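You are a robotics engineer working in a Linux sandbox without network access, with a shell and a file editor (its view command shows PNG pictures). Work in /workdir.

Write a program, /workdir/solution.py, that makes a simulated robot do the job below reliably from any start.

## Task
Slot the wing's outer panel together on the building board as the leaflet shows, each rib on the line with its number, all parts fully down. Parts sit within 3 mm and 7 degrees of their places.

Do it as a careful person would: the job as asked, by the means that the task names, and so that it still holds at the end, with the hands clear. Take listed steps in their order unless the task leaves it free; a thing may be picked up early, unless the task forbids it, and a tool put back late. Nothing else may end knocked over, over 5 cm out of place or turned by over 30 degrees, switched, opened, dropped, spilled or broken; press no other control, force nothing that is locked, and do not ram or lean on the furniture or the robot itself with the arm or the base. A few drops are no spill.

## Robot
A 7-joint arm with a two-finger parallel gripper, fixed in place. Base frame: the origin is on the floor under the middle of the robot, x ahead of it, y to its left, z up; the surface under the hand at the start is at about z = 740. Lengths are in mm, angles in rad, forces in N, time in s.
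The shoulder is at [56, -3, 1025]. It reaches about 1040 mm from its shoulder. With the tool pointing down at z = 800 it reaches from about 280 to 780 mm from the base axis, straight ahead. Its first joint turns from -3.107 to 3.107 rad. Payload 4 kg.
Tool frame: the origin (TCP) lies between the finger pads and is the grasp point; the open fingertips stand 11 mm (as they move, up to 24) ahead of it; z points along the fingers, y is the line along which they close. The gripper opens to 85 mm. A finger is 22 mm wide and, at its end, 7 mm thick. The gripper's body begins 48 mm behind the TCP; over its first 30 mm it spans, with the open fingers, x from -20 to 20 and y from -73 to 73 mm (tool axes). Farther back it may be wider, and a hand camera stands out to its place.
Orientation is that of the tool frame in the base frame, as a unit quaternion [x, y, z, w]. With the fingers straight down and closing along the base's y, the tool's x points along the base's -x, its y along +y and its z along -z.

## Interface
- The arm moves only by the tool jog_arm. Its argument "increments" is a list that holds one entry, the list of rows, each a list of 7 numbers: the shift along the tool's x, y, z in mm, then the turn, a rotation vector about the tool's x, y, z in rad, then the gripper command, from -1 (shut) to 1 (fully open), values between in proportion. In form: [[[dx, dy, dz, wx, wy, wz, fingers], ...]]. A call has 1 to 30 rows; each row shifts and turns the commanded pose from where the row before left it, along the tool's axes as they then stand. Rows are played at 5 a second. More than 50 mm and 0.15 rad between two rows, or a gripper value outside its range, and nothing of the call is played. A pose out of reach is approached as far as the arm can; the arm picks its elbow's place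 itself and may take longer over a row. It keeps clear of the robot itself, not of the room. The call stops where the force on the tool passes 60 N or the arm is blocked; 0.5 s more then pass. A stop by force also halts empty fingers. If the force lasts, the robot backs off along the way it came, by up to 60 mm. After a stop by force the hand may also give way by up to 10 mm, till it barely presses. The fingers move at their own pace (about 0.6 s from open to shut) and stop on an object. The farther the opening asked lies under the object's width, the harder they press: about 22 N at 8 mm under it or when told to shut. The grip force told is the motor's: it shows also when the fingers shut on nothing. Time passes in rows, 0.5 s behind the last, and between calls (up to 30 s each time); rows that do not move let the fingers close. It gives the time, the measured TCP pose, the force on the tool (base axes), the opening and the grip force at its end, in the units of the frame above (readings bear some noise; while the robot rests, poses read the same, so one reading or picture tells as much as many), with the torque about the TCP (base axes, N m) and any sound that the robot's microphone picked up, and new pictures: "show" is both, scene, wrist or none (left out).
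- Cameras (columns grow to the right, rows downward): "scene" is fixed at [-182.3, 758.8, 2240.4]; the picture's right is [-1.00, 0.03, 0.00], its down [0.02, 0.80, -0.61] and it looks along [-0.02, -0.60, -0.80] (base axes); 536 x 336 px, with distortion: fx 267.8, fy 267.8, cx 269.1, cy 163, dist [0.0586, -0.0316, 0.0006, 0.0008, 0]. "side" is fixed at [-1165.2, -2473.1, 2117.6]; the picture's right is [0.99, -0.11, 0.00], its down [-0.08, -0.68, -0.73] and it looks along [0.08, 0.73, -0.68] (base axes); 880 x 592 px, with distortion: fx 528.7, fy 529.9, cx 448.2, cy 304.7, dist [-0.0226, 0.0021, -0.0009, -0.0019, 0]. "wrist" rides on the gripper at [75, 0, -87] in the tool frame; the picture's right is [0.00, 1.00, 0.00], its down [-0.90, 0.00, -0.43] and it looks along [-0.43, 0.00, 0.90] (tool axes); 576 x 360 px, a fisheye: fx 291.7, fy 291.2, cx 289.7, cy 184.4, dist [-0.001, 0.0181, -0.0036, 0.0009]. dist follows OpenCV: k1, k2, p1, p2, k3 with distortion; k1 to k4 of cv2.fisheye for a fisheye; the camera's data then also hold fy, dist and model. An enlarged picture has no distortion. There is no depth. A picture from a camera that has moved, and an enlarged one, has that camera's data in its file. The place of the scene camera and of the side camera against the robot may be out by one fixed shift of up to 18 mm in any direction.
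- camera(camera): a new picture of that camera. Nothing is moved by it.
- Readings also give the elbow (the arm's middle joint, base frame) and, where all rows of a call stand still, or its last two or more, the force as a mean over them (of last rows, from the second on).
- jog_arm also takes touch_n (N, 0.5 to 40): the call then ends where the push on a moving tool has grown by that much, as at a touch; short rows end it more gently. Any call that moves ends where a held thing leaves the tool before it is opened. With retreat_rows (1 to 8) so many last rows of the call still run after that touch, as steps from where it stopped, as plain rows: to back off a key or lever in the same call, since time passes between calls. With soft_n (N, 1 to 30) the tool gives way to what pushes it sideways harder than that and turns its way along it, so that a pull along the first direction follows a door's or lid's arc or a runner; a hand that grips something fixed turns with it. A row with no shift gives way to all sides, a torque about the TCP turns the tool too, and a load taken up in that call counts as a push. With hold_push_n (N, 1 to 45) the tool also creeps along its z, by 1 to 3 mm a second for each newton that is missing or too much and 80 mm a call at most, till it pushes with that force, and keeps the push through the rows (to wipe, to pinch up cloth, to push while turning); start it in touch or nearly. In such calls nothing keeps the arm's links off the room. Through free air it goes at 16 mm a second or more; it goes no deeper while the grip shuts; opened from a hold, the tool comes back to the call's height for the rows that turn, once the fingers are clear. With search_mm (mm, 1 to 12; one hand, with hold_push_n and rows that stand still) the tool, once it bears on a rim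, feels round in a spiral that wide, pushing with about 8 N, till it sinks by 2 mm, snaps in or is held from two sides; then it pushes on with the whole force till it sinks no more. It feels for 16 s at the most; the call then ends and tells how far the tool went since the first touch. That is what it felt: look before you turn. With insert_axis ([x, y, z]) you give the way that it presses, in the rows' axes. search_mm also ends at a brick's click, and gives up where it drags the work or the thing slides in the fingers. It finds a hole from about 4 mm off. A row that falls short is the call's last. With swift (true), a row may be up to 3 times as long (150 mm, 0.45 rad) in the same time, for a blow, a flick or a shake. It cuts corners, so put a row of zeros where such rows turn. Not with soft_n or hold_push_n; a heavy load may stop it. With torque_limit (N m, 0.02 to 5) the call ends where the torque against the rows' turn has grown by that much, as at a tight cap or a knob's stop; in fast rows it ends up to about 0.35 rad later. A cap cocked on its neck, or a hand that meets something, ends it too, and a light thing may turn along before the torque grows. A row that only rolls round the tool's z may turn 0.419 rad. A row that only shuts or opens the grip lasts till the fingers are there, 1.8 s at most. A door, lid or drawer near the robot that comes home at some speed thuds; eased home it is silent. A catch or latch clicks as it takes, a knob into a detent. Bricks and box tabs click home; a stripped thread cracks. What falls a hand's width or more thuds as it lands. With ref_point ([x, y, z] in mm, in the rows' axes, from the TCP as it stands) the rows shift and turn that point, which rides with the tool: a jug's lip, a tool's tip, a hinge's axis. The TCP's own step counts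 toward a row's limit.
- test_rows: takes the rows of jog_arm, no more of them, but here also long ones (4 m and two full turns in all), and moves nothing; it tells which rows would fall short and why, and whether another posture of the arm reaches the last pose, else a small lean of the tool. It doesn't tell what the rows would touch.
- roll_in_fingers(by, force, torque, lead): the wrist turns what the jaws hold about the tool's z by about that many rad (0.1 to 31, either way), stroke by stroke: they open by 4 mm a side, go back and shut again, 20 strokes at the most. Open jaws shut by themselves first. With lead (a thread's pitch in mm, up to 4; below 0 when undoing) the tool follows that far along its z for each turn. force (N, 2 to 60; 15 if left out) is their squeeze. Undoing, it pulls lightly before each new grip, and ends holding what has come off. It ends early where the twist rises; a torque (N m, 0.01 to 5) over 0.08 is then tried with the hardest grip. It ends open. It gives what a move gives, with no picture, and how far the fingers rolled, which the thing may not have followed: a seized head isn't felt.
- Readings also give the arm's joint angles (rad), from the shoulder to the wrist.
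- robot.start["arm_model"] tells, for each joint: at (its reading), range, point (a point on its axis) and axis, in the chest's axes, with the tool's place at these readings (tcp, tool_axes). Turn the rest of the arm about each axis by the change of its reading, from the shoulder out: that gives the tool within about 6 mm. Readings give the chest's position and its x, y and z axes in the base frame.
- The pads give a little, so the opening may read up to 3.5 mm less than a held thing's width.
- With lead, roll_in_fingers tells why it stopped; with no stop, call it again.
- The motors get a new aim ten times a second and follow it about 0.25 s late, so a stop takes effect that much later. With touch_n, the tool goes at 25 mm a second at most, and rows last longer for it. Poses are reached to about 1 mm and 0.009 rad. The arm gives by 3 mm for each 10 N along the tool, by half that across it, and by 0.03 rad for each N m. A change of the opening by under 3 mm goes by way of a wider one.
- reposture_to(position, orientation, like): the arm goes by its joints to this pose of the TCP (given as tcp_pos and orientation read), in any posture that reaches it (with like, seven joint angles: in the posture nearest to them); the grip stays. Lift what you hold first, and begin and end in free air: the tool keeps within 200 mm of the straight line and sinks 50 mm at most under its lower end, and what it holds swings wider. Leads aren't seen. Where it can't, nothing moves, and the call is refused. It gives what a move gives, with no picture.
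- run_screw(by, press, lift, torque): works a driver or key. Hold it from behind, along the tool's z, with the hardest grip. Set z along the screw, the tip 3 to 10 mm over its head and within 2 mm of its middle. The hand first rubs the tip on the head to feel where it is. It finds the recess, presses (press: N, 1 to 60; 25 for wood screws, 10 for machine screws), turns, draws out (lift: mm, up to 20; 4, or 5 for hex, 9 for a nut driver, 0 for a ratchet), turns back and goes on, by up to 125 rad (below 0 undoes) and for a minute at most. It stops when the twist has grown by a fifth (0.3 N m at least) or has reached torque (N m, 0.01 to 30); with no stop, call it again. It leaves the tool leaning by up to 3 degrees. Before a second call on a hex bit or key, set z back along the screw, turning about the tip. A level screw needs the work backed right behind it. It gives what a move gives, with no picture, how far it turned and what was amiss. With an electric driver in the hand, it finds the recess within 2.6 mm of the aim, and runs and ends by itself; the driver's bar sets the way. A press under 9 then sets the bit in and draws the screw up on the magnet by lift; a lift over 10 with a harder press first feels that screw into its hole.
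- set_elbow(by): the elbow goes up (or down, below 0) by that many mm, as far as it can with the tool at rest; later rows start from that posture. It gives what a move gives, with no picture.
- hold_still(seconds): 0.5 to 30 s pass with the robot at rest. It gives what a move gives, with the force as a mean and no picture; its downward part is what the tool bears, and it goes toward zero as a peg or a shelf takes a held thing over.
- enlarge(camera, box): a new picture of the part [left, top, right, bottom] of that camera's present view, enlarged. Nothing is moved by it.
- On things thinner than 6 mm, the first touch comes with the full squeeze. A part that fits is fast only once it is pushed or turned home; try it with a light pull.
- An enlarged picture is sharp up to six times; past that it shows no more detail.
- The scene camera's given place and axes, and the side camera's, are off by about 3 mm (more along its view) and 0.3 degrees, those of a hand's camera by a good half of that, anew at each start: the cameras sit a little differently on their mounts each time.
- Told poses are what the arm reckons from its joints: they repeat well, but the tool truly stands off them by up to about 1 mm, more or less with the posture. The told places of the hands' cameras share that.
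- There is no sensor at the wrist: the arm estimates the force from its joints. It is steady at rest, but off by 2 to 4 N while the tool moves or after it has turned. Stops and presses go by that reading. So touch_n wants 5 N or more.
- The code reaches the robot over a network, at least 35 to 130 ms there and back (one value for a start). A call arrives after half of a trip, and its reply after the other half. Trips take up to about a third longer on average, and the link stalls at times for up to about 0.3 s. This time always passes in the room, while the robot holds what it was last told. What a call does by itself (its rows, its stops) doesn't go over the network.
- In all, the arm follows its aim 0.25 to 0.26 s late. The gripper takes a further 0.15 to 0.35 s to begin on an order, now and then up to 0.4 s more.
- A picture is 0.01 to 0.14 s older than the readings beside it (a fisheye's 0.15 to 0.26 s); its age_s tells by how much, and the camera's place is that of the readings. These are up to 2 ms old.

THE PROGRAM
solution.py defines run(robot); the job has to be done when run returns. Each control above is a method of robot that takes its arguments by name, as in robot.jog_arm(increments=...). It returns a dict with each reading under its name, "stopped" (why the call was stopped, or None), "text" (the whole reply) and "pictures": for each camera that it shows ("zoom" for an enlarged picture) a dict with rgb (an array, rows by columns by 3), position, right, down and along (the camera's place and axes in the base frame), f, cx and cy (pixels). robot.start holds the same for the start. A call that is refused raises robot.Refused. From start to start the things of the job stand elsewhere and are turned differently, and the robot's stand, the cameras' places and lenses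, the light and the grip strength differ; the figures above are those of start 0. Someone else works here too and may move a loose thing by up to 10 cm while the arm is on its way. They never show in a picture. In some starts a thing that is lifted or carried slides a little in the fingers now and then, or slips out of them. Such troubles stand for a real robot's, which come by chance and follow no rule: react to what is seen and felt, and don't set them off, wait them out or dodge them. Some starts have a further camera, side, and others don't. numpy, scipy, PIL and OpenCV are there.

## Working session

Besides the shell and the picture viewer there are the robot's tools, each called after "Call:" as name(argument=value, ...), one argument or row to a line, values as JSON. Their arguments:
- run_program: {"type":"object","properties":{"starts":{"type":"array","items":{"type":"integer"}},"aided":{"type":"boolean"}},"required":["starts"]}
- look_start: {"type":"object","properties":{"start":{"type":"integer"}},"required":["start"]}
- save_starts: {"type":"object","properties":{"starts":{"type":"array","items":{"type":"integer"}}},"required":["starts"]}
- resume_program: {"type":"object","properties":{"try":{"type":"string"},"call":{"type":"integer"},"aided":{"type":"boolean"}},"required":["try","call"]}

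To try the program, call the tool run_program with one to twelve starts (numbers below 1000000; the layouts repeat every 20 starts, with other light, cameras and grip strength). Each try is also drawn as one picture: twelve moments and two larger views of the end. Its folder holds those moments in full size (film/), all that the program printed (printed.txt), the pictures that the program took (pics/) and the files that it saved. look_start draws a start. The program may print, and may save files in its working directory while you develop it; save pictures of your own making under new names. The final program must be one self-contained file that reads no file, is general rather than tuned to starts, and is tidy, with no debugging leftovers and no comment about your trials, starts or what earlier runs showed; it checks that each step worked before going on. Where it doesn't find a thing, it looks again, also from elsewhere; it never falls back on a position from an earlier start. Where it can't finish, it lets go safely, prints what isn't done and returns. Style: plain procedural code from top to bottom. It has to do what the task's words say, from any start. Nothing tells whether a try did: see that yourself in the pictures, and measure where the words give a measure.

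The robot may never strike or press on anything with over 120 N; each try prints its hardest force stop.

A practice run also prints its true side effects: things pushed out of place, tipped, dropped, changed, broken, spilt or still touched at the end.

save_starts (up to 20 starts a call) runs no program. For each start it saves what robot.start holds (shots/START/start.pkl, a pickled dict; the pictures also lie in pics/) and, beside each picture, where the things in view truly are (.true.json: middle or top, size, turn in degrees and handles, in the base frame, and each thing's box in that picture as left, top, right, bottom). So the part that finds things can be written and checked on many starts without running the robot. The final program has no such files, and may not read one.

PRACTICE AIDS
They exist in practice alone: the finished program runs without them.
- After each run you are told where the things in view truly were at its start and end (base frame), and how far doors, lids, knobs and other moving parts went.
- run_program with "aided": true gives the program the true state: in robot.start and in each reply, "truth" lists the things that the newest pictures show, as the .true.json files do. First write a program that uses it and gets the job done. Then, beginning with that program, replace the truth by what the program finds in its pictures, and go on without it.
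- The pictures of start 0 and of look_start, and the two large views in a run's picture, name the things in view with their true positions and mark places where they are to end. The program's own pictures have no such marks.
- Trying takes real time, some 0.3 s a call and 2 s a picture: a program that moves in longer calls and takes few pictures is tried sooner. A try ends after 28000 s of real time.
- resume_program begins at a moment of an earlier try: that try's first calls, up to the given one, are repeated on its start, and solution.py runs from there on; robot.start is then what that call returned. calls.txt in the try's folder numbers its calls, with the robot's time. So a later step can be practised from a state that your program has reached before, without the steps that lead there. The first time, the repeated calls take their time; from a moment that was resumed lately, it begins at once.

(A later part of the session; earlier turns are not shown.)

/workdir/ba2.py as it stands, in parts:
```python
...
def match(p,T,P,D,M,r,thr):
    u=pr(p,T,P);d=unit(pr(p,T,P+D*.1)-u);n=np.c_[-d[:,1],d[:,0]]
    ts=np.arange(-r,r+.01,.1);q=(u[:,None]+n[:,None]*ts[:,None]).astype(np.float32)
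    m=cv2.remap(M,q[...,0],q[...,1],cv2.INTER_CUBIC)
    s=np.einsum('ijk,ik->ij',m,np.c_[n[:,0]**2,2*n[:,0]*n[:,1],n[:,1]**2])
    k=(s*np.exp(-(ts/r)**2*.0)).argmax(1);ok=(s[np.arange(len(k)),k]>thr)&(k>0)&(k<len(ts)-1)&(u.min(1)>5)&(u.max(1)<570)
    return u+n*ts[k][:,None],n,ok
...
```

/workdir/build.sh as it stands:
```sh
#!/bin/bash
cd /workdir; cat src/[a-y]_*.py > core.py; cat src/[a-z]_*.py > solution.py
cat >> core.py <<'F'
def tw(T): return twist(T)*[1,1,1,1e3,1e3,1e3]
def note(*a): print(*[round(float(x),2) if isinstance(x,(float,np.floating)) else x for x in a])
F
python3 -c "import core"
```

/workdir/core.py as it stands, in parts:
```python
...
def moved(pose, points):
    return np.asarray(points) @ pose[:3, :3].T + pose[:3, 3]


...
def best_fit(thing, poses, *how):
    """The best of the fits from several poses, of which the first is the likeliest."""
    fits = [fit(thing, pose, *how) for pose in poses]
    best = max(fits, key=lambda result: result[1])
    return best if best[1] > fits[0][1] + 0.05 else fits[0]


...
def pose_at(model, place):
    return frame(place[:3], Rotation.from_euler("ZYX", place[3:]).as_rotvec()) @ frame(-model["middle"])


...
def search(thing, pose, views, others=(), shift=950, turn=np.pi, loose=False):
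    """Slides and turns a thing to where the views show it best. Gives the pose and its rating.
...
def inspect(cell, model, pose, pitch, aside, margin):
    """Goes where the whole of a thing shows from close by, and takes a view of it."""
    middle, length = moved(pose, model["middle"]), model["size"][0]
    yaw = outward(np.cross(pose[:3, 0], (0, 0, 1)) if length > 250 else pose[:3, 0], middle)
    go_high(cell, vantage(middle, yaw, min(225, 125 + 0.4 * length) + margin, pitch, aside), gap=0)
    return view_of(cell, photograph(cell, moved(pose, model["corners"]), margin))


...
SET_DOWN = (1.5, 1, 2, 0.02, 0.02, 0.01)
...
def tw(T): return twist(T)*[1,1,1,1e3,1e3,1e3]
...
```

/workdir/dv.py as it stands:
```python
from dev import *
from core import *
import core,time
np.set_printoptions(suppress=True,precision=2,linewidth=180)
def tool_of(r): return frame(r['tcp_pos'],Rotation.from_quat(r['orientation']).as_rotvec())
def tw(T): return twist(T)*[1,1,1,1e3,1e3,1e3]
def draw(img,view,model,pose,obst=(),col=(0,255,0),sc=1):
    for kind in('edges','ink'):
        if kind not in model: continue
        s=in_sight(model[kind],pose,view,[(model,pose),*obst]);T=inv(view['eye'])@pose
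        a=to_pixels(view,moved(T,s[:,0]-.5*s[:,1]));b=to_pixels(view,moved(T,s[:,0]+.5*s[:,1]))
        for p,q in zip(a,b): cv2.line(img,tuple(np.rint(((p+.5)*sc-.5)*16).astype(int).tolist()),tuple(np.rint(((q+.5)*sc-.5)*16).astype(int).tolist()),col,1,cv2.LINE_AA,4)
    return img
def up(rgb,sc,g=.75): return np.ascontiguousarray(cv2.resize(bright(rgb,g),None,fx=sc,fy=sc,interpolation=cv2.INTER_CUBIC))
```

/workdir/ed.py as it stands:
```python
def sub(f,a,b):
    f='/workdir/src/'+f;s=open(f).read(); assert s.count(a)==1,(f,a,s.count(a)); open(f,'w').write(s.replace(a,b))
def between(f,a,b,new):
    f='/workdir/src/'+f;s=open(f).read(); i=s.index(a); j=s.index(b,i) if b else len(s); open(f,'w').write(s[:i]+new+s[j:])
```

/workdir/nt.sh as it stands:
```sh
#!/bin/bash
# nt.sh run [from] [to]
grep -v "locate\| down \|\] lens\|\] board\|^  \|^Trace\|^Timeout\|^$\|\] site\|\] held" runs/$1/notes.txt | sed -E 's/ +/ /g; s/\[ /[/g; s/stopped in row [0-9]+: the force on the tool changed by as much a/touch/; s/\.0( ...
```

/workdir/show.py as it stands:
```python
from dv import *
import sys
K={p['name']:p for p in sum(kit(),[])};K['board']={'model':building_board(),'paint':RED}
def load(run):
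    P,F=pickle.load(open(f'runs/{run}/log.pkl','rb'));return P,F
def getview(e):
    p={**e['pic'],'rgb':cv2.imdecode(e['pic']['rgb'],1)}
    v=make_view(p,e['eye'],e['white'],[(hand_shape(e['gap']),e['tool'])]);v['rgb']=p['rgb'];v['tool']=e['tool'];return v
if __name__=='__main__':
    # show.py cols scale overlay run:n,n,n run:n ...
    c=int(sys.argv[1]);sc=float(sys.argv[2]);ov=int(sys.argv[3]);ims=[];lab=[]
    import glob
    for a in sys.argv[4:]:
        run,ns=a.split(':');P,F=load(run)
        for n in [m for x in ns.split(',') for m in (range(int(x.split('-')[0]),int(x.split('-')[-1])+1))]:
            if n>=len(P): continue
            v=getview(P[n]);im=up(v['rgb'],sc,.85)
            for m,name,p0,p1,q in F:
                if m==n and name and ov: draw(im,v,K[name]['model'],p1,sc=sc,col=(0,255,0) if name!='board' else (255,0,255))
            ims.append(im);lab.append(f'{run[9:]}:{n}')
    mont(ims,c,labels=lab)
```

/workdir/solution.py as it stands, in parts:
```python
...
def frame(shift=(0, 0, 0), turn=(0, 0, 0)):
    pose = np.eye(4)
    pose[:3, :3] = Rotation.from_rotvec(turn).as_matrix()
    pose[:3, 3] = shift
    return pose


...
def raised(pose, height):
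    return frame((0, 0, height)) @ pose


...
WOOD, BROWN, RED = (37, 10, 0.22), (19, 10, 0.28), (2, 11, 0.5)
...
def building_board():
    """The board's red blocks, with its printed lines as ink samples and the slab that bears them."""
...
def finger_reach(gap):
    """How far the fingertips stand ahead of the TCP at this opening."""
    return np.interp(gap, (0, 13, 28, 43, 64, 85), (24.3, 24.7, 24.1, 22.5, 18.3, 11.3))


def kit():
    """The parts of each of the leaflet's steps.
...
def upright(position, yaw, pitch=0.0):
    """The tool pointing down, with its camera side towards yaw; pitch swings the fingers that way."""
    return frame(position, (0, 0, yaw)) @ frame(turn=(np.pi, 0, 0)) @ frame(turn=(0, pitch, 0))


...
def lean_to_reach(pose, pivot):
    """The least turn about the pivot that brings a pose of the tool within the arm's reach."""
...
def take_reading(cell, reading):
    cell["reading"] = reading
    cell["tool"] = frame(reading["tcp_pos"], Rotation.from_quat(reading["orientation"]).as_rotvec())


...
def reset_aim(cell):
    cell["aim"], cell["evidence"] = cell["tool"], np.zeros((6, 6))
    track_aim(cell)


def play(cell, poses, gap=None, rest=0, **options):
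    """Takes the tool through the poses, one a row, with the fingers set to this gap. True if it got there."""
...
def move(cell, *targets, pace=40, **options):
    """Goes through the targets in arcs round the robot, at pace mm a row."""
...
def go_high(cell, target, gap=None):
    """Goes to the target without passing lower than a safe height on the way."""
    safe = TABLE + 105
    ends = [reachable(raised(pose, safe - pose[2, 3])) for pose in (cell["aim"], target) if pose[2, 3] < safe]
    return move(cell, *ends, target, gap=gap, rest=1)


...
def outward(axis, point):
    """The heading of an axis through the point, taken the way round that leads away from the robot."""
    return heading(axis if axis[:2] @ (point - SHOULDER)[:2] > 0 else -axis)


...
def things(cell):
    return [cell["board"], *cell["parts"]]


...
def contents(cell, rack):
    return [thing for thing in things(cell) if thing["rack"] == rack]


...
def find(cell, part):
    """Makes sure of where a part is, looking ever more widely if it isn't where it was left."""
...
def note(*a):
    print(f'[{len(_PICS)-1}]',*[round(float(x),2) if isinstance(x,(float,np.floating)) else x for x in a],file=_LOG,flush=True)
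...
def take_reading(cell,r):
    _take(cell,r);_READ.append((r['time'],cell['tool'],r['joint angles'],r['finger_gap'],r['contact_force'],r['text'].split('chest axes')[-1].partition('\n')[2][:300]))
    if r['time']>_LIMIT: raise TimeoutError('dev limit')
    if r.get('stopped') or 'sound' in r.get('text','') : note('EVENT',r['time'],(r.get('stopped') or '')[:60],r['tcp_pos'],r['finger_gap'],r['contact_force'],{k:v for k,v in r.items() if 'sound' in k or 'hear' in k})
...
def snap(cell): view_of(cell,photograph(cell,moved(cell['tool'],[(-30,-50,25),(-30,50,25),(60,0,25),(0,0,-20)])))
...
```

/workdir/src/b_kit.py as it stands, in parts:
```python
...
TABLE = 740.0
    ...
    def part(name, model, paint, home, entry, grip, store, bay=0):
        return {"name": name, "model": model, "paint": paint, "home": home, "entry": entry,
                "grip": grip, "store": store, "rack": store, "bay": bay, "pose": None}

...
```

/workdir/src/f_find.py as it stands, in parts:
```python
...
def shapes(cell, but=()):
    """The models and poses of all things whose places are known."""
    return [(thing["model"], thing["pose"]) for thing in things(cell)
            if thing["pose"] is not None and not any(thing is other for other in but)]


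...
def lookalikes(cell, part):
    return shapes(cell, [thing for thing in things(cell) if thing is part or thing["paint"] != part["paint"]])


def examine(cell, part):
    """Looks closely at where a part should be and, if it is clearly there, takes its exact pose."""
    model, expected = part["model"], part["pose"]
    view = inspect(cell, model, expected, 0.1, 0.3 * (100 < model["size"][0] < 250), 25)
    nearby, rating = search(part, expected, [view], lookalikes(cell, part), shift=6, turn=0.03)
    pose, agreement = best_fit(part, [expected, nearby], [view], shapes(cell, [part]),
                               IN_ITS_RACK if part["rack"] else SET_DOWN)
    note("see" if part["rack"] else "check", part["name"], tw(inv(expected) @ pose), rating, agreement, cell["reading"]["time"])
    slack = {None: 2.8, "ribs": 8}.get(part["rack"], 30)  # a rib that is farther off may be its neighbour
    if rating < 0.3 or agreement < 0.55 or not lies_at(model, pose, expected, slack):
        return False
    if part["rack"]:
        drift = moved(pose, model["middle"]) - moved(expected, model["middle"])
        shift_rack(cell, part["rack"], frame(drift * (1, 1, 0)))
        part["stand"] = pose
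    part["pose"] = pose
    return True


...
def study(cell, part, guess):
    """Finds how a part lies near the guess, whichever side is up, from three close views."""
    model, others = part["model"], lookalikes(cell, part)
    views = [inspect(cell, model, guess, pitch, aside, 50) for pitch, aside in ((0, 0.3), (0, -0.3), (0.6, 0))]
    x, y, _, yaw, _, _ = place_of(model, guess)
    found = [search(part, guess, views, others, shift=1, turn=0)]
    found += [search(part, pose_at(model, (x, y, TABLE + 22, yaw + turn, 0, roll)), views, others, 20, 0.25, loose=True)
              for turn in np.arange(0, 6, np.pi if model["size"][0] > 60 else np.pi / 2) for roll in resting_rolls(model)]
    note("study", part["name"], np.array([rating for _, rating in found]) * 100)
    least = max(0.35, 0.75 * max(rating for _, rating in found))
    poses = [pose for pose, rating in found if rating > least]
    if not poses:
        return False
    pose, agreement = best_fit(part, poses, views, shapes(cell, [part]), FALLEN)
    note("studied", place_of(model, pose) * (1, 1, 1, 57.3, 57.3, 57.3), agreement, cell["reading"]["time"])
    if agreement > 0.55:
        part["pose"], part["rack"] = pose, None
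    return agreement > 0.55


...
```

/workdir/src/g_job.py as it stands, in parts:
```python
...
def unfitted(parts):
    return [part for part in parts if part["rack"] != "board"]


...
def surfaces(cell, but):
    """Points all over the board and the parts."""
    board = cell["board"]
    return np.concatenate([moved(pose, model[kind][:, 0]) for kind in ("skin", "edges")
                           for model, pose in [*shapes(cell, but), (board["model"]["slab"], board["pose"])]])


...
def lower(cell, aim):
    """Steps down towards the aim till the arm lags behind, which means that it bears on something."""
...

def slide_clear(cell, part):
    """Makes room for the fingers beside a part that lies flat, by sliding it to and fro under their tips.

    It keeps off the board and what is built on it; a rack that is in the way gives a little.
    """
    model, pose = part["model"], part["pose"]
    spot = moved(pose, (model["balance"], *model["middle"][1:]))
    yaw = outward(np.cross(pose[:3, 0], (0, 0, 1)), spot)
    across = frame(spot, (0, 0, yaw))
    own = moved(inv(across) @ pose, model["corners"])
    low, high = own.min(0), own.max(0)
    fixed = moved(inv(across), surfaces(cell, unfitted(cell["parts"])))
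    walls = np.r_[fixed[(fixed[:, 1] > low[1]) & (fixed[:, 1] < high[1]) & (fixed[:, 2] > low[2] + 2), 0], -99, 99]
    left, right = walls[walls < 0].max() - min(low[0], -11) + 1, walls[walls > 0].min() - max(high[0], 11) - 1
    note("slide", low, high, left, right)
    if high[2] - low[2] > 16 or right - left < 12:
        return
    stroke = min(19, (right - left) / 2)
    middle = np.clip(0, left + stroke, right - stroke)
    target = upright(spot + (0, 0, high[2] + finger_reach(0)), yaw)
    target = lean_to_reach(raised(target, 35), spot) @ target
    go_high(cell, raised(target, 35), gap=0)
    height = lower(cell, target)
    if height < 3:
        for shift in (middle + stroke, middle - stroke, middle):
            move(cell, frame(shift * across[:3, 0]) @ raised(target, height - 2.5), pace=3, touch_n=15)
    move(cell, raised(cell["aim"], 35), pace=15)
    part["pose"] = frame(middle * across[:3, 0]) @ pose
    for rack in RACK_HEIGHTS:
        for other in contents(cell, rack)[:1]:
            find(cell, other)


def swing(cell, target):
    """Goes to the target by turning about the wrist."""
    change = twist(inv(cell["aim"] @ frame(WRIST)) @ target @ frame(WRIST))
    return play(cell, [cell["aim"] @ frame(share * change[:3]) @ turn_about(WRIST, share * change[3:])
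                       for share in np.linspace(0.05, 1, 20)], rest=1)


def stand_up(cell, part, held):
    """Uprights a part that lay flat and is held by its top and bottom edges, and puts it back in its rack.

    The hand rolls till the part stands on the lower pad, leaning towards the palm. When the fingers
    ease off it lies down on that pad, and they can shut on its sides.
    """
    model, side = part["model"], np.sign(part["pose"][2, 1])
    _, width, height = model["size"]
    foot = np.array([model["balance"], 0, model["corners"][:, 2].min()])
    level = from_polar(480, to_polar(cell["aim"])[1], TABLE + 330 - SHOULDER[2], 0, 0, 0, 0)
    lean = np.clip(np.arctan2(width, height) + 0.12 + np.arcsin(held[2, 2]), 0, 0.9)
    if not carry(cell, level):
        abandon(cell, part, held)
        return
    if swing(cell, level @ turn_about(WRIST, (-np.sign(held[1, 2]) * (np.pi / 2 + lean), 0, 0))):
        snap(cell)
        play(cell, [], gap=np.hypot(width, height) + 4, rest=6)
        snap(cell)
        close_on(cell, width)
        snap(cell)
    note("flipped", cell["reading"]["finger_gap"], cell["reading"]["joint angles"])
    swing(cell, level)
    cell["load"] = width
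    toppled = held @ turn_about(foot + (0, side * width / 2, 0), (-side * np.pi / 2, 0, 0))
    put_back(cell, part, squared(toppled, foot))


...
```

```bash
cd /workdir; python3 dr.py 017 | cut -c1-420
```

```text
== 017_start51 Not fitted: rear spar, leading edge, trailing edge, rib 1, r
   [18]rear spar: DROP lost [22]S(z757 p0 r84 a0.84) nofree [22]SLIDE(h6,5,-3) nofree nofree [24]SLIDE(h6,6,-2) nofree nofree nofree [28]SLIDE(h6,6,-2) nofree nofree [30]SLIDE(h6,6,-2) nofree END[32]
== 017_start60 All parts are in place.
   [18]rear spar: lost G(short-0.2 c-1.0 x0 z2 sk0.0) seat0.95
   [28]rib 1: lost G(short-0.1 c-2.0 x25 z8 sk-0.0) seat0.89
   [35]rib 3: DROP lost ? hunt1.05 [43]S(z753 p-8 r106 a0.87) G(short-0.8 c-1.1 x25 z14 sk-1.6) [43]missed18.7 [43]SLIDE(h29,15,-14) [47]S(z752 p-8 r107 a0.89) G(short-0.2 c-0.4 x25 z14 sk-1.6) [50]flipped2.9 put-0.86 G(short-0.4 c-2.0 x25 z8 sk-0.0) seat-0.37
   [54]rib 4: lost G(short0.1 c-2.0 x25 z8 sk0.0) DROP lost ? hunt0.75 [63]S(z771 p4 r-90 a0.78) G(short-0.3 c-2.0 x25 z14 sk1.6) [66]flipped2.9 put-0.53 G(short-0.6 c-2.0 x25 z8 sk0.0) seat-0.35
   [82]rib 9: DROP lost ? hunt0.71 [90]S(z768 p-7 r0 a0.89) G(short-0.5 c-2.0 x25 z8 sk-0.0) seat-0.13
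   [96]brace: seat6.86 seat5.15
   [109]thin spar cap: END[115]
== 017_start62 All parts are in place.
   [27]rib 1: DROP lost [31]S(z768 p-0 r-0 a0.92) G(short-0.4 c-1.0 x25 z8 sk0.0) seat0.02
   [37]rib 3: DROP lost ? hunt0.48 hunt0.36 hunt0.31 hunt0.28 hunt0.28 hunt0.26
   [69]rib 4: DROP lost [73]S(z772 p5 r-90 a0.88) G(short-0.6 c-2.0 x25 z14 sk1.6) [76]flipped2.8 put-0.19 [80]S(z760 p-0 r-0 a0.86) G(short-0.6 c-2.0 x25 z8 sk0.0) seat-0.58
   [86]rib 6: ? follow0.62
   [89]rib 6: hunt0.49 [92]S(z760 p1 r-13 a0.38) hunt0.36 [95]S(z760 p0 r-10 a0.51) follow0.62
   [101]rib 6: hunt0.33 [104]S(z760 p-0 r-10 a0.51) hunt0.22 [107]S(z757 p3 r13 a0.36) follow0.62
   [113]rib 6: hunt0.49 [116]S(z761 p-1 r-10 a0.41) hunt0.33
   [129]rib 10: put-0.1 put0.03 put-0.38 put-0.3 put-0.4 [138]S(z765 p-5 r-40 a0.89) G(short-0.8 c3.44 x50 z18 sk0.3) put-1.88 G(short-0.9 c-2.0 x25 z8 sk-0.0) seat-0.83
   [142]rib 6: DROP lost ? hunt0.66 [150]S(z768 p-0 r-0 a0.9) G(short0.6 c-2.0 x25 z8 sk0.0) seat0.24 G(short-0.5 c-2.0 x25 z8 sk0.0) seat0.54
   [156]brace: DROP lost [160]S(z741 p0 r91 a0.93) G(short-0.2 c-1.0 x-5 z8 sk-1.6) [163]flipped2.8 put-0.58 G(short0.1 c-2.0 x-20 z7 sk0.0) seat0.09
   [167]servo tray: DROP lost [171]S(z744 p2 r-2 a0.38) ? hunt1.23 [175]S(z744 p-4 r2 a0.88) G(short3.3 c-0.63 x5 z-4 sk-0.0) [175]missed31.2 [175]SLIDE(h7,-79,79)
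   [177]servo: [181]S(z744 p-4 r2 a0.89) G(short3.3 c-0.82 x5 z-4 sk-0.0) [181]missed31.2 [185]S(z744 p-4 r2 a0.93) G(short3.5 c-0.56 x5 z-4 sk-0.0) [185]missed30.4 [185]SLIDE(h7,-79,51)
   [187]servo: [191]S(z744 p-4 r2 a0.91) G(short1.1 c-0.8 x5 z-4 sk-0.0) seat0.37
   [200]thin spar cap: END[206]
== 017_start63 Not fitted: rear spar, leading edge, trailing edge, rib 1, r
   [15]main spar: [20]S(z763 p-0 r0 a0.6)
   [21]rear spar: lost ? hunt0.59 [29]S(z760 p0 r0 a0.71) G(short-0.8 c-2.0 x0 z2 sk-0.0) DROP lost [33]S(z769 p6 r94 a0.79) G(short-0.1 c-1.9 x0 z6 sk-1.7) [36]flipped0.0 [40]S(z776 p-2 r-2 a0.56) G(short-0.6 c-1.99 x0 z2 sk0.0) seat5.23 seat7.15 [46]S(z769 p4 r-1 a0.6) G(short-0.7 c-1.99 x0 z2 sk0.0) seat7.87 seat6.42 [52]S(z770 p-0 r-0 a0.59) [56]S(z769 p-0 r-0 a0.59) G(short0.6 c-2.0 x0 z2 sk0.0) seat4.44 seat8.7
== 017_start64 All parts are in place.
   [15]main spar: DROP lost ? hunt0.67 [23]S(z757 p-0 r90 a0.73) G(short0.2 c-1.83 x0 z9 sk-1.6) [26]flipped4.1 put-3.35 G(short-0.9 c-2.0 x0 z3 sk0.0) seat-0.4
   [30]rear spar: [35]S(z761 p0 r-3 a0.7)
   [36]leading edge: DROP lost ? hunt0.85 [44]S(z762 p0 r-0 a0.88) G(short-0.4 c0.33 x-20 z1 sk0.0) put1.03 G(short-0.4 c-2.0 x0 z1 sk0.0) seat0.12
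   [63]rib 5: DROP lost G(short-0.2 c-2.0 x25 z8 sk0.0) seat-0.61
   [73]rib 8: DROP lost G(short-0.3 c-2.0 x25 z8 sk0.0) seat-0.08
   [92]top spar: DROP lost [96]S(z755 p0 r1 a0.98) G(short-0.6 c-2.0 x0 z-2 sk-0.0) seat0.08
   [99]thin spar cap: END[105]
== 017_start65 Not fitted: trailing edge, rib 1, rib 2, rib 3, rib 4, rib 5
   [15]main spar: [20]S(z762 p-0 r2 a0.68)
   [27]trailing edge: DROP lost [31]S(z744 p-0 r-3 a0.93) nofree [31]SLIDE(h11,-87,1)
   [32]top spar: ? follow1.0
   [39]servo: [43]S(z744 p0 r-2 a0.87) G(short5.1 c11.68 x0 z4 sk-0.4) [43]missed12.2 nofree [44]SLIDE(h11,-87,1)
   [49]servo: [53]S(z744 p0 r-2 a0.85) G(short4.6 c11.99 x0 z4 sk-0.4) [53]missed11.9 G(short5.2 c11.95 x0 z4 sk-0.4) [55]missed12.2 nofree [56]SLIDE(h11,-87,1)
   [61]servo: [65]S(z744 p0 r-2 a0.86) nofree G(short4.6 c11.73 x0 z4 sk-0.4) [66]missed12.2 [66]SLIDE(h11,-87,4)
   [71]servo: [75]S(z744 p0 r-3 a0.96) G(short4.9 c11.8 x0 z4 sk-0.4) [75]missed11.9 END[76]
== 017_start66 Not fitted: rib 7, brace, servo tray, servo, top spar, thin 
   [15]main spar: [20]S(z763 p-0 r1 a0.68)
   [21]rear spar: [26]S(z760 p-0 r-3 a0.66)
   [36]rib 2: DROP lost [40]S(z766 p-0 r-38 a0.76) G(short-0.1 c4.21 x65 z18 sk0.2) put-1.14 G(short-0.6 c-2.0 x25 z8 sk0.0) lost G(short0.4 c-2.0 x25 z8 sk0.0) seat0.11
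   [45]rib 3: ? follow0.61
   [48]rib 3: hunt0.61 [51]S(z761 p0 r-10 a0.78) G(short-0.7 c-1.56 x25 z8 sk0.2) seat-0.48
   [54]rib 4: L lost ? hunt0.56 [62]S(z765 p-4 r-1 a0.79) G(short-0.5 c-2.0 x25 z8 sk0.0) seat1.74
   [71]rib 7: DROP lost [75]S(z751 p6 r81 a0.82) nofree [75]SLIDE(h19,-83,0) nofree nofree [77]SLIDE(h19,-83,-0) nofree
   [83]rib 9: DROP lost ? hunt0.26 hunt0.24 hunt0.21 hunt0.2 hunt0.32 hunt0.24
   [115]rib 10: [121]S(z758 p6 r-85 a0.55) G(short0.5 c-1.48 x25 z15 sk1.6) [121]missed18.8 [125]S(z757 p4 r-76 a0.48) ? hunt0.6 [129]S(z758 p6 r-79 a0.54) hunt0.32 [132]S(z758 p6 r-80 a0.55) G(short-0.2 c-1.54 x25 z14 sk1.5) [132]missed18.8 [132]SLIDE(h20,-83,-12) [136]S(z758 p6 r-81 a0.57) G(short-0.5 c-1.55 x25 z14 sk1.6) L [136]flipped18.8 [140]S(z751 p6 r83 a0.77) nofree [140]SLIDE(h20,-83,-0) nofree ? hunt0.27 
== 017_start73 All parts are in place.
   [15]main spar: DROP lost ? hunt0.46 [23]S(z782 p-4 r-0 a0.78) G(short-0.7 c-2.0 x0 z3 sk0.0) seat-0.32
   [38]rib 2: DROP lost [42]S(z775 p13 r-1 a0.84) G(short-0.4 c-2.0 x25 z8 sk0.0) seat-0.08
   [54]rib 6: DROP lost G(short-0.4 c2.5 x70 z18 sk-0.0) put-2.65 G(short-0.2 c-2.0 x25 z8 sk0.0) seat-0.01
   [65]rib 9: [70]S(z769 p0 r-0 a0.79)
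   [71]rib 10: DROP lost [75]S(z768 p0 r-0 a0.87) G(short-0.7 c-2.0 x25 z8 sk0.0) seat-0.17
   [90]thin spar cap: END[96]
```

```bash
cd /workdir && python3 show.py 3 0.6 1 017_start51:20,22 017_start65:41,43 017_start66:73,75; cp pics/a.png pics/b.png; ./nt.sh 017_start63 33 47 | grep -v SHORT | cut -c1-130; python3 show.py 3 0.6 1 017_start63:31,34,35,38,41,44
```

```text
[33] study rear spar [3.7 40. 72.1 41.1 42.5 44.6 78.6]
[33] studied [242.8 612.8 769. 78.5 5.7 94.5] 0.79 231.8
[33] grasp [-0.2 -0.1 0.1] -1.9 [0. -2.5 6.2 -1.7] 18.28
[36] flipped 0 [1.126, 0.422, -0.248, 1.253, 2.182, 1.688, -0.044]
[37] check rear spar [4.1 7.3 -0.2 -17.5 3.4 3.2] 0.25 0.34 281.7
[40] study rear spar [6.5 37.4 29.3 30.6 31.2 29.6 25.8]
[40] studied [210.2 514.9 776.3 73. -2.5 -1.6] 0.56 290.1
[40] grasp [-0.3 -0.1 0.6] -1.99 [0. 0.1 2.5 0. ] 10.33
[41] seated rear spar 5.23
[42] seated rear spar 7.15
[43] check rear spar [0.2 -1.6 1.3 -0.3 7.7 19.1] 0.4 0.45 380.1
[46] study rear spar [15.8 43. 40.1 36.9 36.6 36.2 39.5]
[46] studied [245.9 633. 769. -44.8 4.5 -1.2] 0.6 388.6
[46] grasp [-0. -0.3 0.7] -1.99 [0. 0.1 2.5 0. ] 10.24
[47] seated rear spar 7.87
```

View /workdir/pics/b.png

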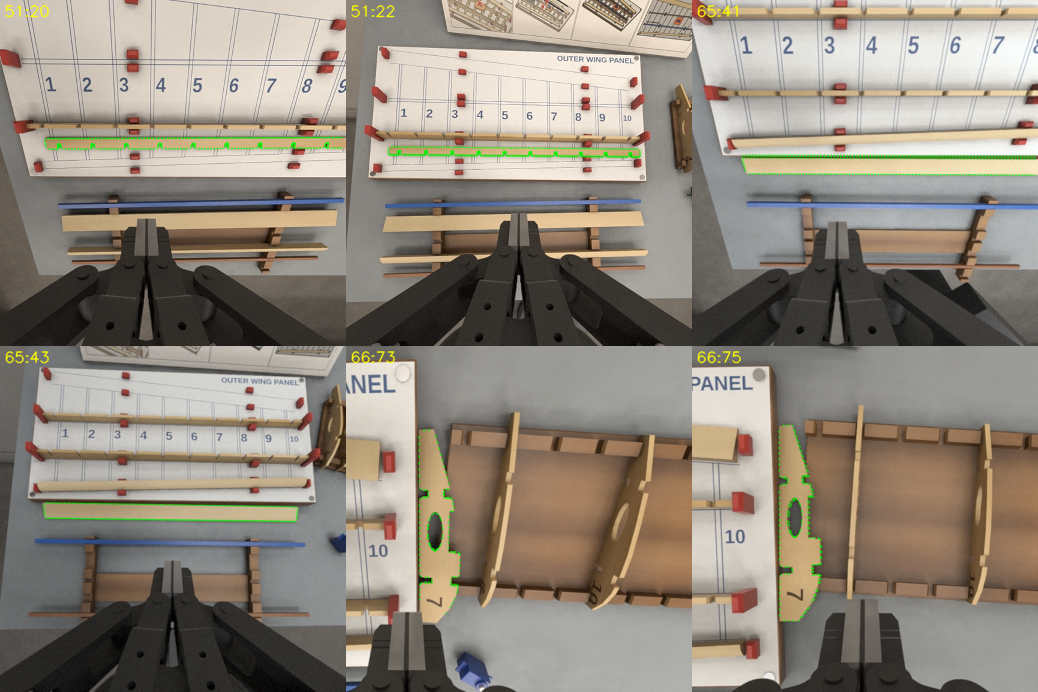

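View /workdir/pics/a.png

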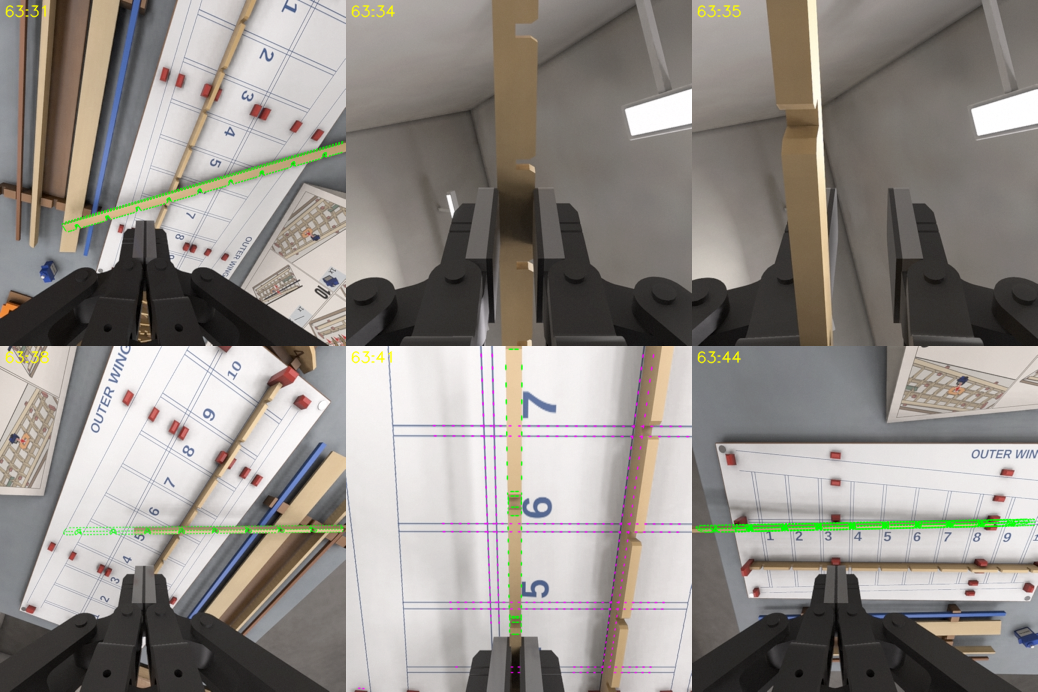

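```bash
cd /workdir && python3 show.py 4 0.45 1 017_start62:42,86,95,129 017_start66:88,45,115,119 017_start63:36 014_start3:38,39,45
```

```text
(no output)
```

View /workdir/pics/a.png

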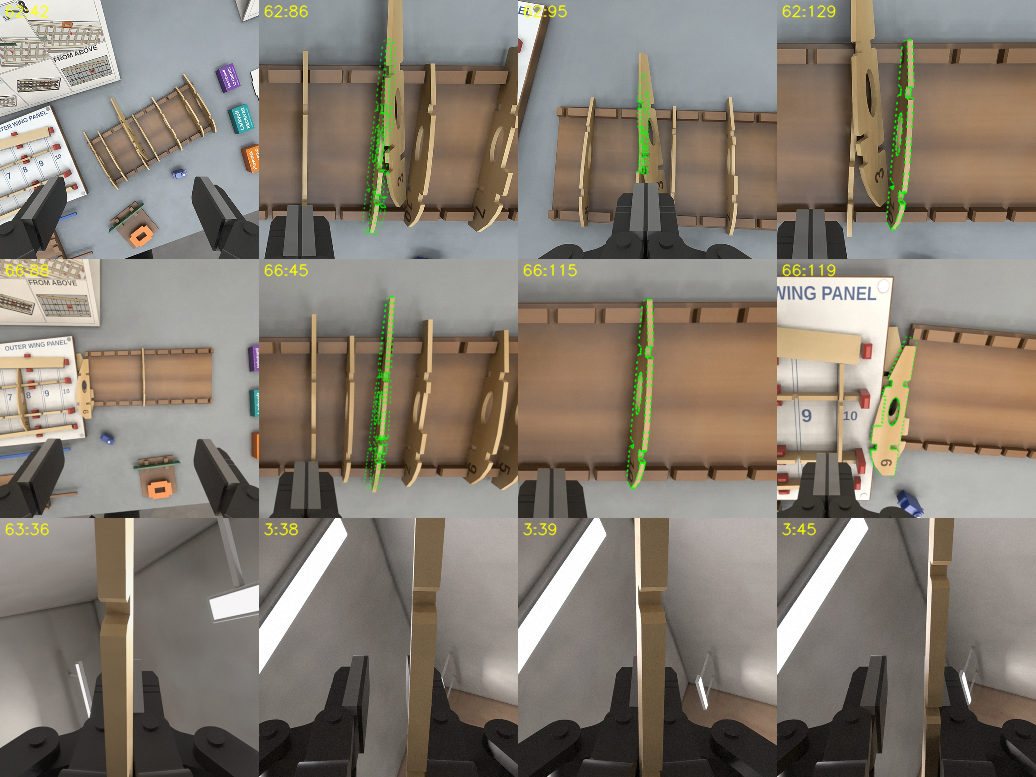

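```bash
cd /workdir && python3 - <<'F'
import re,glob
o=[]
for f in sorted(glob.glob('/workdir/runs/01[457]_start*/notes.txt')):
    for l in open(f):
        m=re.match(r'\[(\d+)\] study (.*?) \[(.*?)\]',l)
        if m: n,name,r=m[1],m[2],list(map(float,m[3].split()))
        m=re.match(r'\[(\d+)\] studied \[(.*?)\] (\S+)',l)
        if m and float(m[3])>.55: o.append((max(r),f"{f.split('/')[3].replace('_start','_')}:{n} {name} {max(r):.0f}/{r[0]:.0f} a{m[3]}"))
print(len(o));print('; '.join(x[1] for x in sorted(o) if x[0]<62))
F
```

```text
98
017_66:40 rib 2 37/16 a0.76; 014_4:19 rib 5 37/3 a0.87; 017_63:40 rear spar 37/6 a0.56; 017_73:70 rib 9 40/40 a0.79; 017_65:20 main spar 41/38 a0.68; 017_63:74 rear spar 42/16 a0.6; 017_63:68 rear spar 42/17 a0.61; 017_63:46 rear spar 43/16 a0.6; 017_63:52 rear spar 43/18 a0.59; 017_63:56 rear spar 43/42 a0.59; 017_63:62 rear spar 44/18 a0.59; 017_63:80 rear spar 44/16 a0.62; 017_62:138 rib 3 45/10 a0.89; 017_66:20 main spar 47/43 a0.68; 017_73:23 main spar 47/35 a0.78; 014_3:50 rear spar 49/16 a0.71; 017_63:86 rear spar 49/19 a0.65; 017_63:20 main spar 51/48 a0.6; 017_66:26 rear spar 51/51 a0.66; 017_73:42 rib 2 53/8 a0.84; 014_4:76 rib 8 54/0 a0.67; 015_15:75 servo 54/10 a0.71; 017_63:29 rear spar 54/25 a0.71; 017_62:73 rib 4 56/0 a0.88; 014_2:74 servo 57/17 a0.76; 014_6:23 rib 7 58/45 a0.76; 014_6:27 rib 7 58/25 a0.83; 014_2:59 servo 58/32 a0.59; 014_4:70 servo 58/26 a0.74; 017_64:35 rear spar 59/58 a0.7; 017_66:136 rib 7 60/48 a0.57; 014_5:55 main spar 61/34 a0.65; 014_1:73 rear spar 61/44 a0.6; 014_4:43 rib 1 61/29 a0.83
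```

```bash
cd /workdir && for s in 60 62 63 64 65 66 73; do grep "check .* spar " runs/017_start$s/notes.txt | grep -v "top\|thin" | sed -E "s/ +/ /g; s/^/$s /" | head -4; done; python3 show.py 2 0.9 1 017_start63:17 017_start66:23
```

```text
60 [17] check main spar [ -0.2 -0.1 -0.6 -28.4 -0.7 0.2] 0.59 0.69 123.4
60 [19] check rear spar [-0.4 -0.1 0.1 -1.7 -2.7 1.9] 0.8 0.71 142.2
60 [21] check rear spar [ 0.1 0. -0.5 -2.3 -2.7 -0.8] 0.73 0.68 168.9
62 [17] check main spar [ -0.6 -0. -0.7 -31.3 -2.9 -0.3] 0.6 0.68 127.0
62 [20] check rear spar [ 0.1 0.5 -0.5 3.3 -2. 0.9] 0.74 0.68 157.6
63 [17] check main spar [-0.9 1.2 -1.8 46.1 -6.8 -0.5] 0.57 0.59 120.0
63 [22] check rear spar [-0.2 -0.3 -0.6 -0. 2.4 -1.3] 0.0 0.21 160.1
63 [30] check rear spar [-0.4 0.1 0.8 0.1 20.2 0.5] 0.04 0.09 223.8
63 [37] check rear spar [ 4.1 7.3 -0.2 -17.5 3.4 3.2] 0.25 0.34 281.7
64 [16] check main spar [ 2.4 9. -1.2 -2.9 8.9 2.8] 0.02 0.31 110.8
64 [27] check main spar [-0.9 -0.3 -0.1 3.3 6. 0.4] 0.63 0.74 202.4
64 [29] check main spar [ -1. -0.5 -0.6 -29.6 -2.1 1.4] 0.55 0.7 231.8
64 [32] check rear spar [-0.5 -0.4 -0.7 2.3 -1.5 0.4] 0.65 0.54 262.2
65 [17] check main spar [ -0.3 0.8 -2. 31. -11.3 2.5] 0.46 0.6 120.7
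65 [23] check rear spar [-1.1 0.4 -0.2 5.8 -2.7 1.1] 0.55 0.56 169.7
66 [17] check main spar [ 0.1 1. -2.2 39.7 -9. 1.3] 0.54 0.63 119.0
66 [23] check rear spar [-0.5 0.5 -0.9 4.7 -3.4 0.7] 0.6 0.55 168.3
73 [16] check main spar [-0.2 -1.2 1.7 2.1 -1.4 -5.7] 0.03 0.26 112.8
73 [25] check main spar [ -0.7 -0.7 -0.7 -24.9 -1.7 0.8] 0.55 0.66 191.1
73 [28] check rear spar [-1. -0.2 -0.3 -6.7 -2.1 -0.4] 0.64 0.56 221.0
```

View /workdir/pics/a.png

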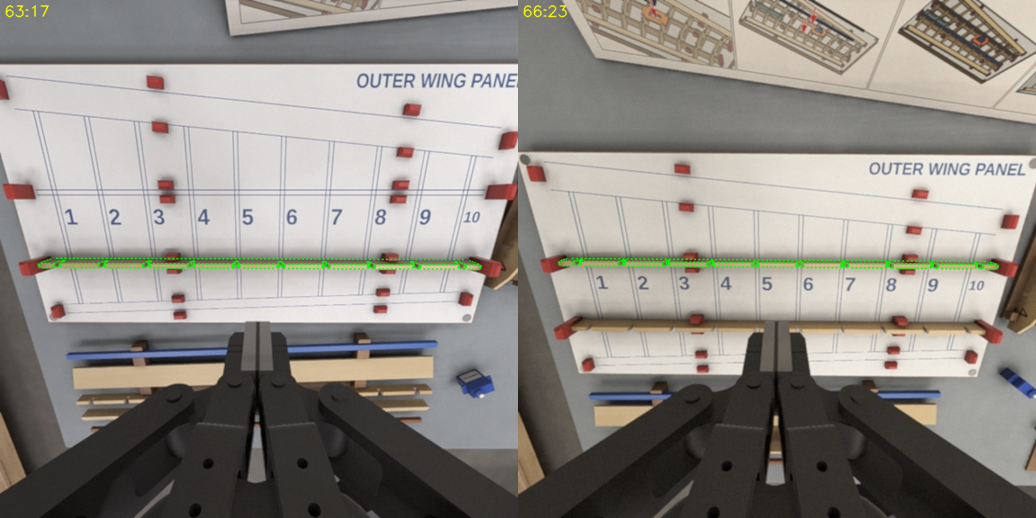

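```bash
cd /workdir && cat > o6.py <<'F'
from show import *
for a in sys.argv[1:]:
    run,n,name=a.split(':');P,F=load(run);n=int(n);part=K[name]
    for m in (n-3,n):
        e=P[m];v=getview(e);home=e['poses']['board']@part['home']
        obs=[(K[k]['model'],p) for k,p in e['poses'].items() if k!=name]
        near,r=search(part,home,[v],[o for o,k in zip(obs,[k for k in e['poses'] if k!=name]) if K[k]['paint']==part['paint']],shift=6,turn=.03)
        p,q=best_fit(part,[home,near],[v],obs,SET_DOWN)
        d=moved(inv(home),v['eye'][:3,3])
        print(a,m,'angle %.0f'%np.degrees(np.arctan2(d[1],d[2])),tw(inv(home)@p).round(1),round(r,2),round(q,2),'err %.1f'%norm(moved(p,part['model']['corners'])-moved(home,part['model']['corners']),axis=1).max())
F
python3 o6.py "017_start63:20:main spar" "017_start65:20:main spar" "017_start66:20:main spar" "017_start64:35:rear spar" "017_start66:26:rear spar" "015_start15:29:trailing edge" | sed -E 's/ +/ /g'
```

```text
017_start63:20:main spar 17 angle 13 [-0.9 1.2 -1.8 46.1 -6.8 -0.5] 0.57 0.59 err 3.6
017_start63:20:main spar 20 angle -15 [-0.7 0.4 0.4 1.2 0.8 -2.3] 0.54 0.77 err 1.2
017_start65:20:main spar 17 angle 13 [ -0.3 0.8 -2. 31. -11.3 2.5] 0.46 0.6 err 4.3
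017_start65:20:main spar 20 angle -14 [ 0.1 -0.2 0.2 -1.1 1.1 0.1] 0.42 0.7 err 0.5
017_start66:20:main spar 17 angle 13 [ 0.1 1. -2.2 39.7 -9. 1.3] 0.54 0.63 err 4.2
017_start66:20:main spar 20 angle -14 [-0.5 0.1 0.4 -1.2 1.2 0.9] 0.51 0.74 err 0.8
017_start64:35:rear spar 32 angle 12 [-0.5 -0.4 -0.7 2.3 -1.5 0.4] 0.65 0.54 err 1.3
017_start64:35:rear spar 35 angle -11 [ 0.1 -0.5 0. -23.4 6.8 1.7] 0.7 0.72 err 1.6
017_start66:26:rear spar 23 angle 13 [-0.5 0.5 -0.9 4.7 -3.4 0.7] 0.6 0.55 err 1.7
017_start66:26:rear spar 26 angle -14 [ -1. -0.3 0.3 -39. 2.1 1.3] 0.58 0.64 err 1.4
015_start15:29:trailing edge 26 angle 9 [ 0.2 1.9 -0.5 -4.5 -6.6 -2.6] 0.71 0.6 err 3.1
015_start15:29:trailing edge 29 angle -16 [ 0.3 0. -0. -0.5 -4.3 -1.9] 0.9 0.78 err 1.0
```

```bash
cd /workdir && python3 - <<'F'
from ed import *
sub('f_find.py','''    view = inspect(cell, model, expected, 0.1, 0.3 * (100 < model["size"][0] < 250), 25)
    nearby, rating = search(part, expected, [view], lookalikes(cell, part), shift=6, turn=0.03)
    pose, agreement = best_fit(part, [expected, nearby], [view], shapes(cell, [part]),''','''    angles = [(0.1, 0), (0.7, 0)] if model["size"][0] > 250 else [(0.1, 0.3 * (model["size"][0] > 100))]
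    views = [inspect(cell, model, expected, pitch, aside, 25) for pitch, aside in angles[:1 if part["rack"] else 2]]
    nearby, rating = search(part, expected, views, lookalikes(cell, part), shift=6, turn=0.03)
    pose, agreement = best_fit(part, [expected, nearby], views, shapes(cell, [part]),''')
sub('f_find.py','rating < 0.3 or agreement < 0.55','rating < 0.3 or agreement < 0.52')
sub('f_find.py','''    found += [search(part, pose_at(model, (x, y, TABLE + 22, yaw + turn, 0, roll)), views, others, 20, 0.25, loose=True)''','''    found += [search(part, pose_at(model, (x, y, TABLE + 22, yaw + turn, 0, roll)), views, others,
                     shift=max(20, model["size"][0] / 8), turn=0.25, loose=True)''')
F
./build.sh; cat o4.py; time python3 o4.py "017_start63:40:rear spar" "017_start63:46:rear spar" "017_start63:33:rear spar" "017_start51:22:rear spar" "017_start64:35:rear spar" "017_start65:31:trailing edge" | sed -E 's/ +/ /g' | cut -c1-140
```

```text
from show import *
def mkcell(e):
    c={'parts':sum(kit(),[]),'board':{'model':building_board(),'paint':RED,'home':np.eye(4)},'reading':{'time':0}}
    for t in things(c): t['pose'],t['rack']=e['state'][t.get('name','board')]
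    return c
if __name__=='__main__':
  for a in sys.argv[1:]:
    run,n,name,*g=a.split(':');n=int(n);P,F=load(run);c=mkcell(P[n]);part=[p for p in c['parts'] if p['name']==name][0]
    it=iter([getview(P[k]) for k in (n-2,n-1,n)]);core.inspect=lambda *a:next(it)
    guess=pose_at(part['model'],np.array(eval(g[0]))/(1,1,1,57.3,57.3,57.3)) if g else part['pose']
    t=time.time();print(a)
    if study(c,part,guess):
        t1=time.time();W=sorted(free_pinches(c,part),key=lambda w:w[0])
        for w in W[:2]: print('   ',round(w[0],1),twist(w[1])[:4],round(w[2],1),round(w[3],1),round(t1-t),round(time.time()-t1,1))
017_start63:40:rear spar
study rear spar [ 6.46 48.19 32.65 33.04 39.68 31.86 33.02]
studied [198.5 476.6 774.58 73.04 -2.44 -1.53] 0.64 0
 -2.0 [0. 0.09 2.5 0.03] 4 10.3 12 0.1
 -1.7 [-5. 0.09 2.5 0.03] 4 10.3 12 0.1
017_start63:46:rear spar
study rear spar [15.8 59.02 49.82 41.55 59.36 44.8 49.16]
studied [189.35 689.34 775.32 -44.83 4.42 -0.93] 0.7 0
 -2.0 [0. 0.06 2.5 0.02] 4 10.2 13 0.1
 -1.7 [-5. 0.06 2.5 0.02] 4 10.2 13 0.1
017_start63:33:rear spar
study rear spar [ 3.7 40.25 72.44 41.37 42.57 43.48 77.89]
studied [242.77 612.83 769.06 78.54 5.72 94.67] 0.79 0
 -1.9 [ 0. -2.47 6.2 -1.65] 12.3 18.3 11 0.0
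 -1.6 [-5. -2.47 6.2 -1.65] 12.3 18.3 11 0.0
017_start51:22:rear spar
study rear spar [ 0.14 37.42 79.52 46.84 39. 47.08 76.09]
studied [336.98 568.3 757.12 -44.66 0.11 86.02] 0.84 0
 26.6 [ 0. -4.09 3.66 -1.05] 12.4 15.4 10 0.0
 26.9 [-5. -4.09 3.66 -1.05] 12.4 15.4 10 0.0
017_start64:35:rear spar
study rear spar [58.1 58.82 47.41 43.97 56.97 44.15 48.39]
studied [350.22 527.26 761.08 -45.08 0.03 -3.32] 0.7 0
 -1.9 [0. 0.2 2.51 0.06] 4 10.7 12 0.1
 -1.6 [-5. 0.2 2.51 0.06] 4 10.7 12 0.1
017_start65:31:trailing edge
study trailing edge [ 29.88 81.98 104.84]
studied [215.38 536.89 744.41 134.88 -0. -3.08] 0.93 0
 27.5 [ 0. -0.14 4.24 0.05] 22 28.1 4 0.1
 27.9 [ 5. -0.14 4.24 0.05] 22 28.1 4 0.1
real	1m6.888s
user	1m29.199s
sys	0m3.718s
```

```bash
cd /workdir && python3 - <<'F'
from ed import *
between('g_job.py','def slide_clear(cell, part):','def swing(cell, target):','''def slide_clear(cell, part):
    """Makes room for the fingers beside a part that lies flat, by sliding it under the edge of their tips.

    It goes away from what is nearest, and then partly back, in case it has met a rack and pushed that along.
    """
    model, pose = part["model"], part["pose"]
    spot = moved(pose, (model["balance"], *model["middle"][1:]))
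    across = frame(spot, (0, 0, outward(np.cross(pose[:3, 0], (0, 0, 1)), spot)))
    own = moved(inv(across) @ pose, model["edges"][abs(model["edges"][:, 0, 0] - model["balance"]) < 8, 0])
    half, _, top = own.max(0)
    fixed = moved(inv(across), surfaces(cell, unfitted(cell["parts"])))
    walls = fixed[(abs(fixed[:, 1]) < 18) & (fixed[:, 2] > 0), 0]
    room = {side: min(side * walls[side * walls > 0], default=99) - half for side in (-1, 1)}
    way = max(room, key=room.get)
    if room[-way] > 18:
        stands = moved(inv(across), [moved(other["stand"], other["model"]["middle"]) for other in cell["parts"]])
        way = 1 if min(stands, key=norm)[0] < 0 else -1
        room[-way] = 6
    out = min(36 - room[-way], room[way] + half - max(half, 23))
    back = np.clip((room[way] - room[-way]) / 2, out - 14, out)
    note("slide", np.array([0, 0, -top]), np.array([0, 0, top]), room[-way], room[way])
    if top > 8 or back < 3:
        return
    target = across @ upright((0, 0, top), 0, 0.35 * way) @ frame((11 * way, 0, -finger_reach(0)))
    target = lean_to_reach(raised(target, 35), spot) @ target
    go_high(cell, raised(target, 35), gap=0)
    height = lower(cell, raised(target, -3)) - 3
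    if height < 3:
        move(cell, *(frame(way * shift * across[:3, 0]) @ raised(target, height - 2.5) for shift in (0, out, back)),
             pace=3, touch_n=20)
        part["pose"] = frame(way * back * across[:3, 0]) @ pose
    move(cell, raised(cell["aim"], 35), pace=15)
    for rack in ("strips", "ribs"):
        for other in contents(cell, rack)[:1]:
            find(cell, other)


''')
sub('g_job.py','''    lean = np.clip(np.arctan2(width, height) + 0.12 + np.arcsin(held[2, 2]), 0, 0.9)
''','''    lean = max(0.22, np.arctan2(width, height) + 0.05, np.arcsin(held[2, 2]) + 0.15)
''')
sub('g_job.py','''        snap(cell)
        play(cell, [], gap=np.hypot(width, height) + 4, rest=6)
        snap(cell)
        close_on''','''        play(cell, [], gap=np.hypot(width, height) + 3, rest=2)
        close_on''')
F
cat > mkres.py <<'F'
# mkres.py RUN picture 'python statements' -> solution.py that restores the state; prints the call number
import sys,pickle,os,base64
run,n,code=sys.argv[1],int(sys.argv[2]),sys.argv[3]
os.system('./build.sh')
P,F=pickle.load(open(f'runs/{run}/log.pkl','rb'));e=P[n]
stands={}
for q in P[:n+1]:
    for k,(p,r) in q['state'].items():
        if r and r!='board' and p is not None: stands[k]=p.tolist()
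st={k:(p.tolist(),r) for k,(p,r) in e['state'].items()}
open('solution.py','a').write(f'''
_MODE='job';_LIMIT=9999
def _run(robot):
    cell={{"robot":robot,"gap":{0 if e['gap']<5 else 85},"load":0,"lens error":np.array({e['lens'].tolist()}),"white":np.array({e['white'].tolist()}),"parts":sum(kit(),[]),
        "board":{{"model":building_board(),"paint":RED,"home":np.eye(4)}}}}
    st={st};stands={stands}
    for t in things(cell):
        k=t.get('name','board');t['pose'],t['rack']=np.array(st[k][0]),st[k][1]
        if k in stands: t['stand']=np.array(stands[k])
    take_reading(cell,robot.start);reset_aim(cell);K={{p['name']:p for p in cell['parts']}};_CELL['c']=cell
    exec({code!r},globals(),locals())
    print([p['name'] for p in contents(cell,'board')[1:]])
''')
for l in open(f'runs/{run}/calls.txt'):
    w=l.split()
    if w[3]=='enlarge' and float(w[1])>=e['time']: print('call',w[0]);break
F
python3 mkres.py 017_start65 31 "install(cell,K['trailing edge'])"
```

```text
call 117
```

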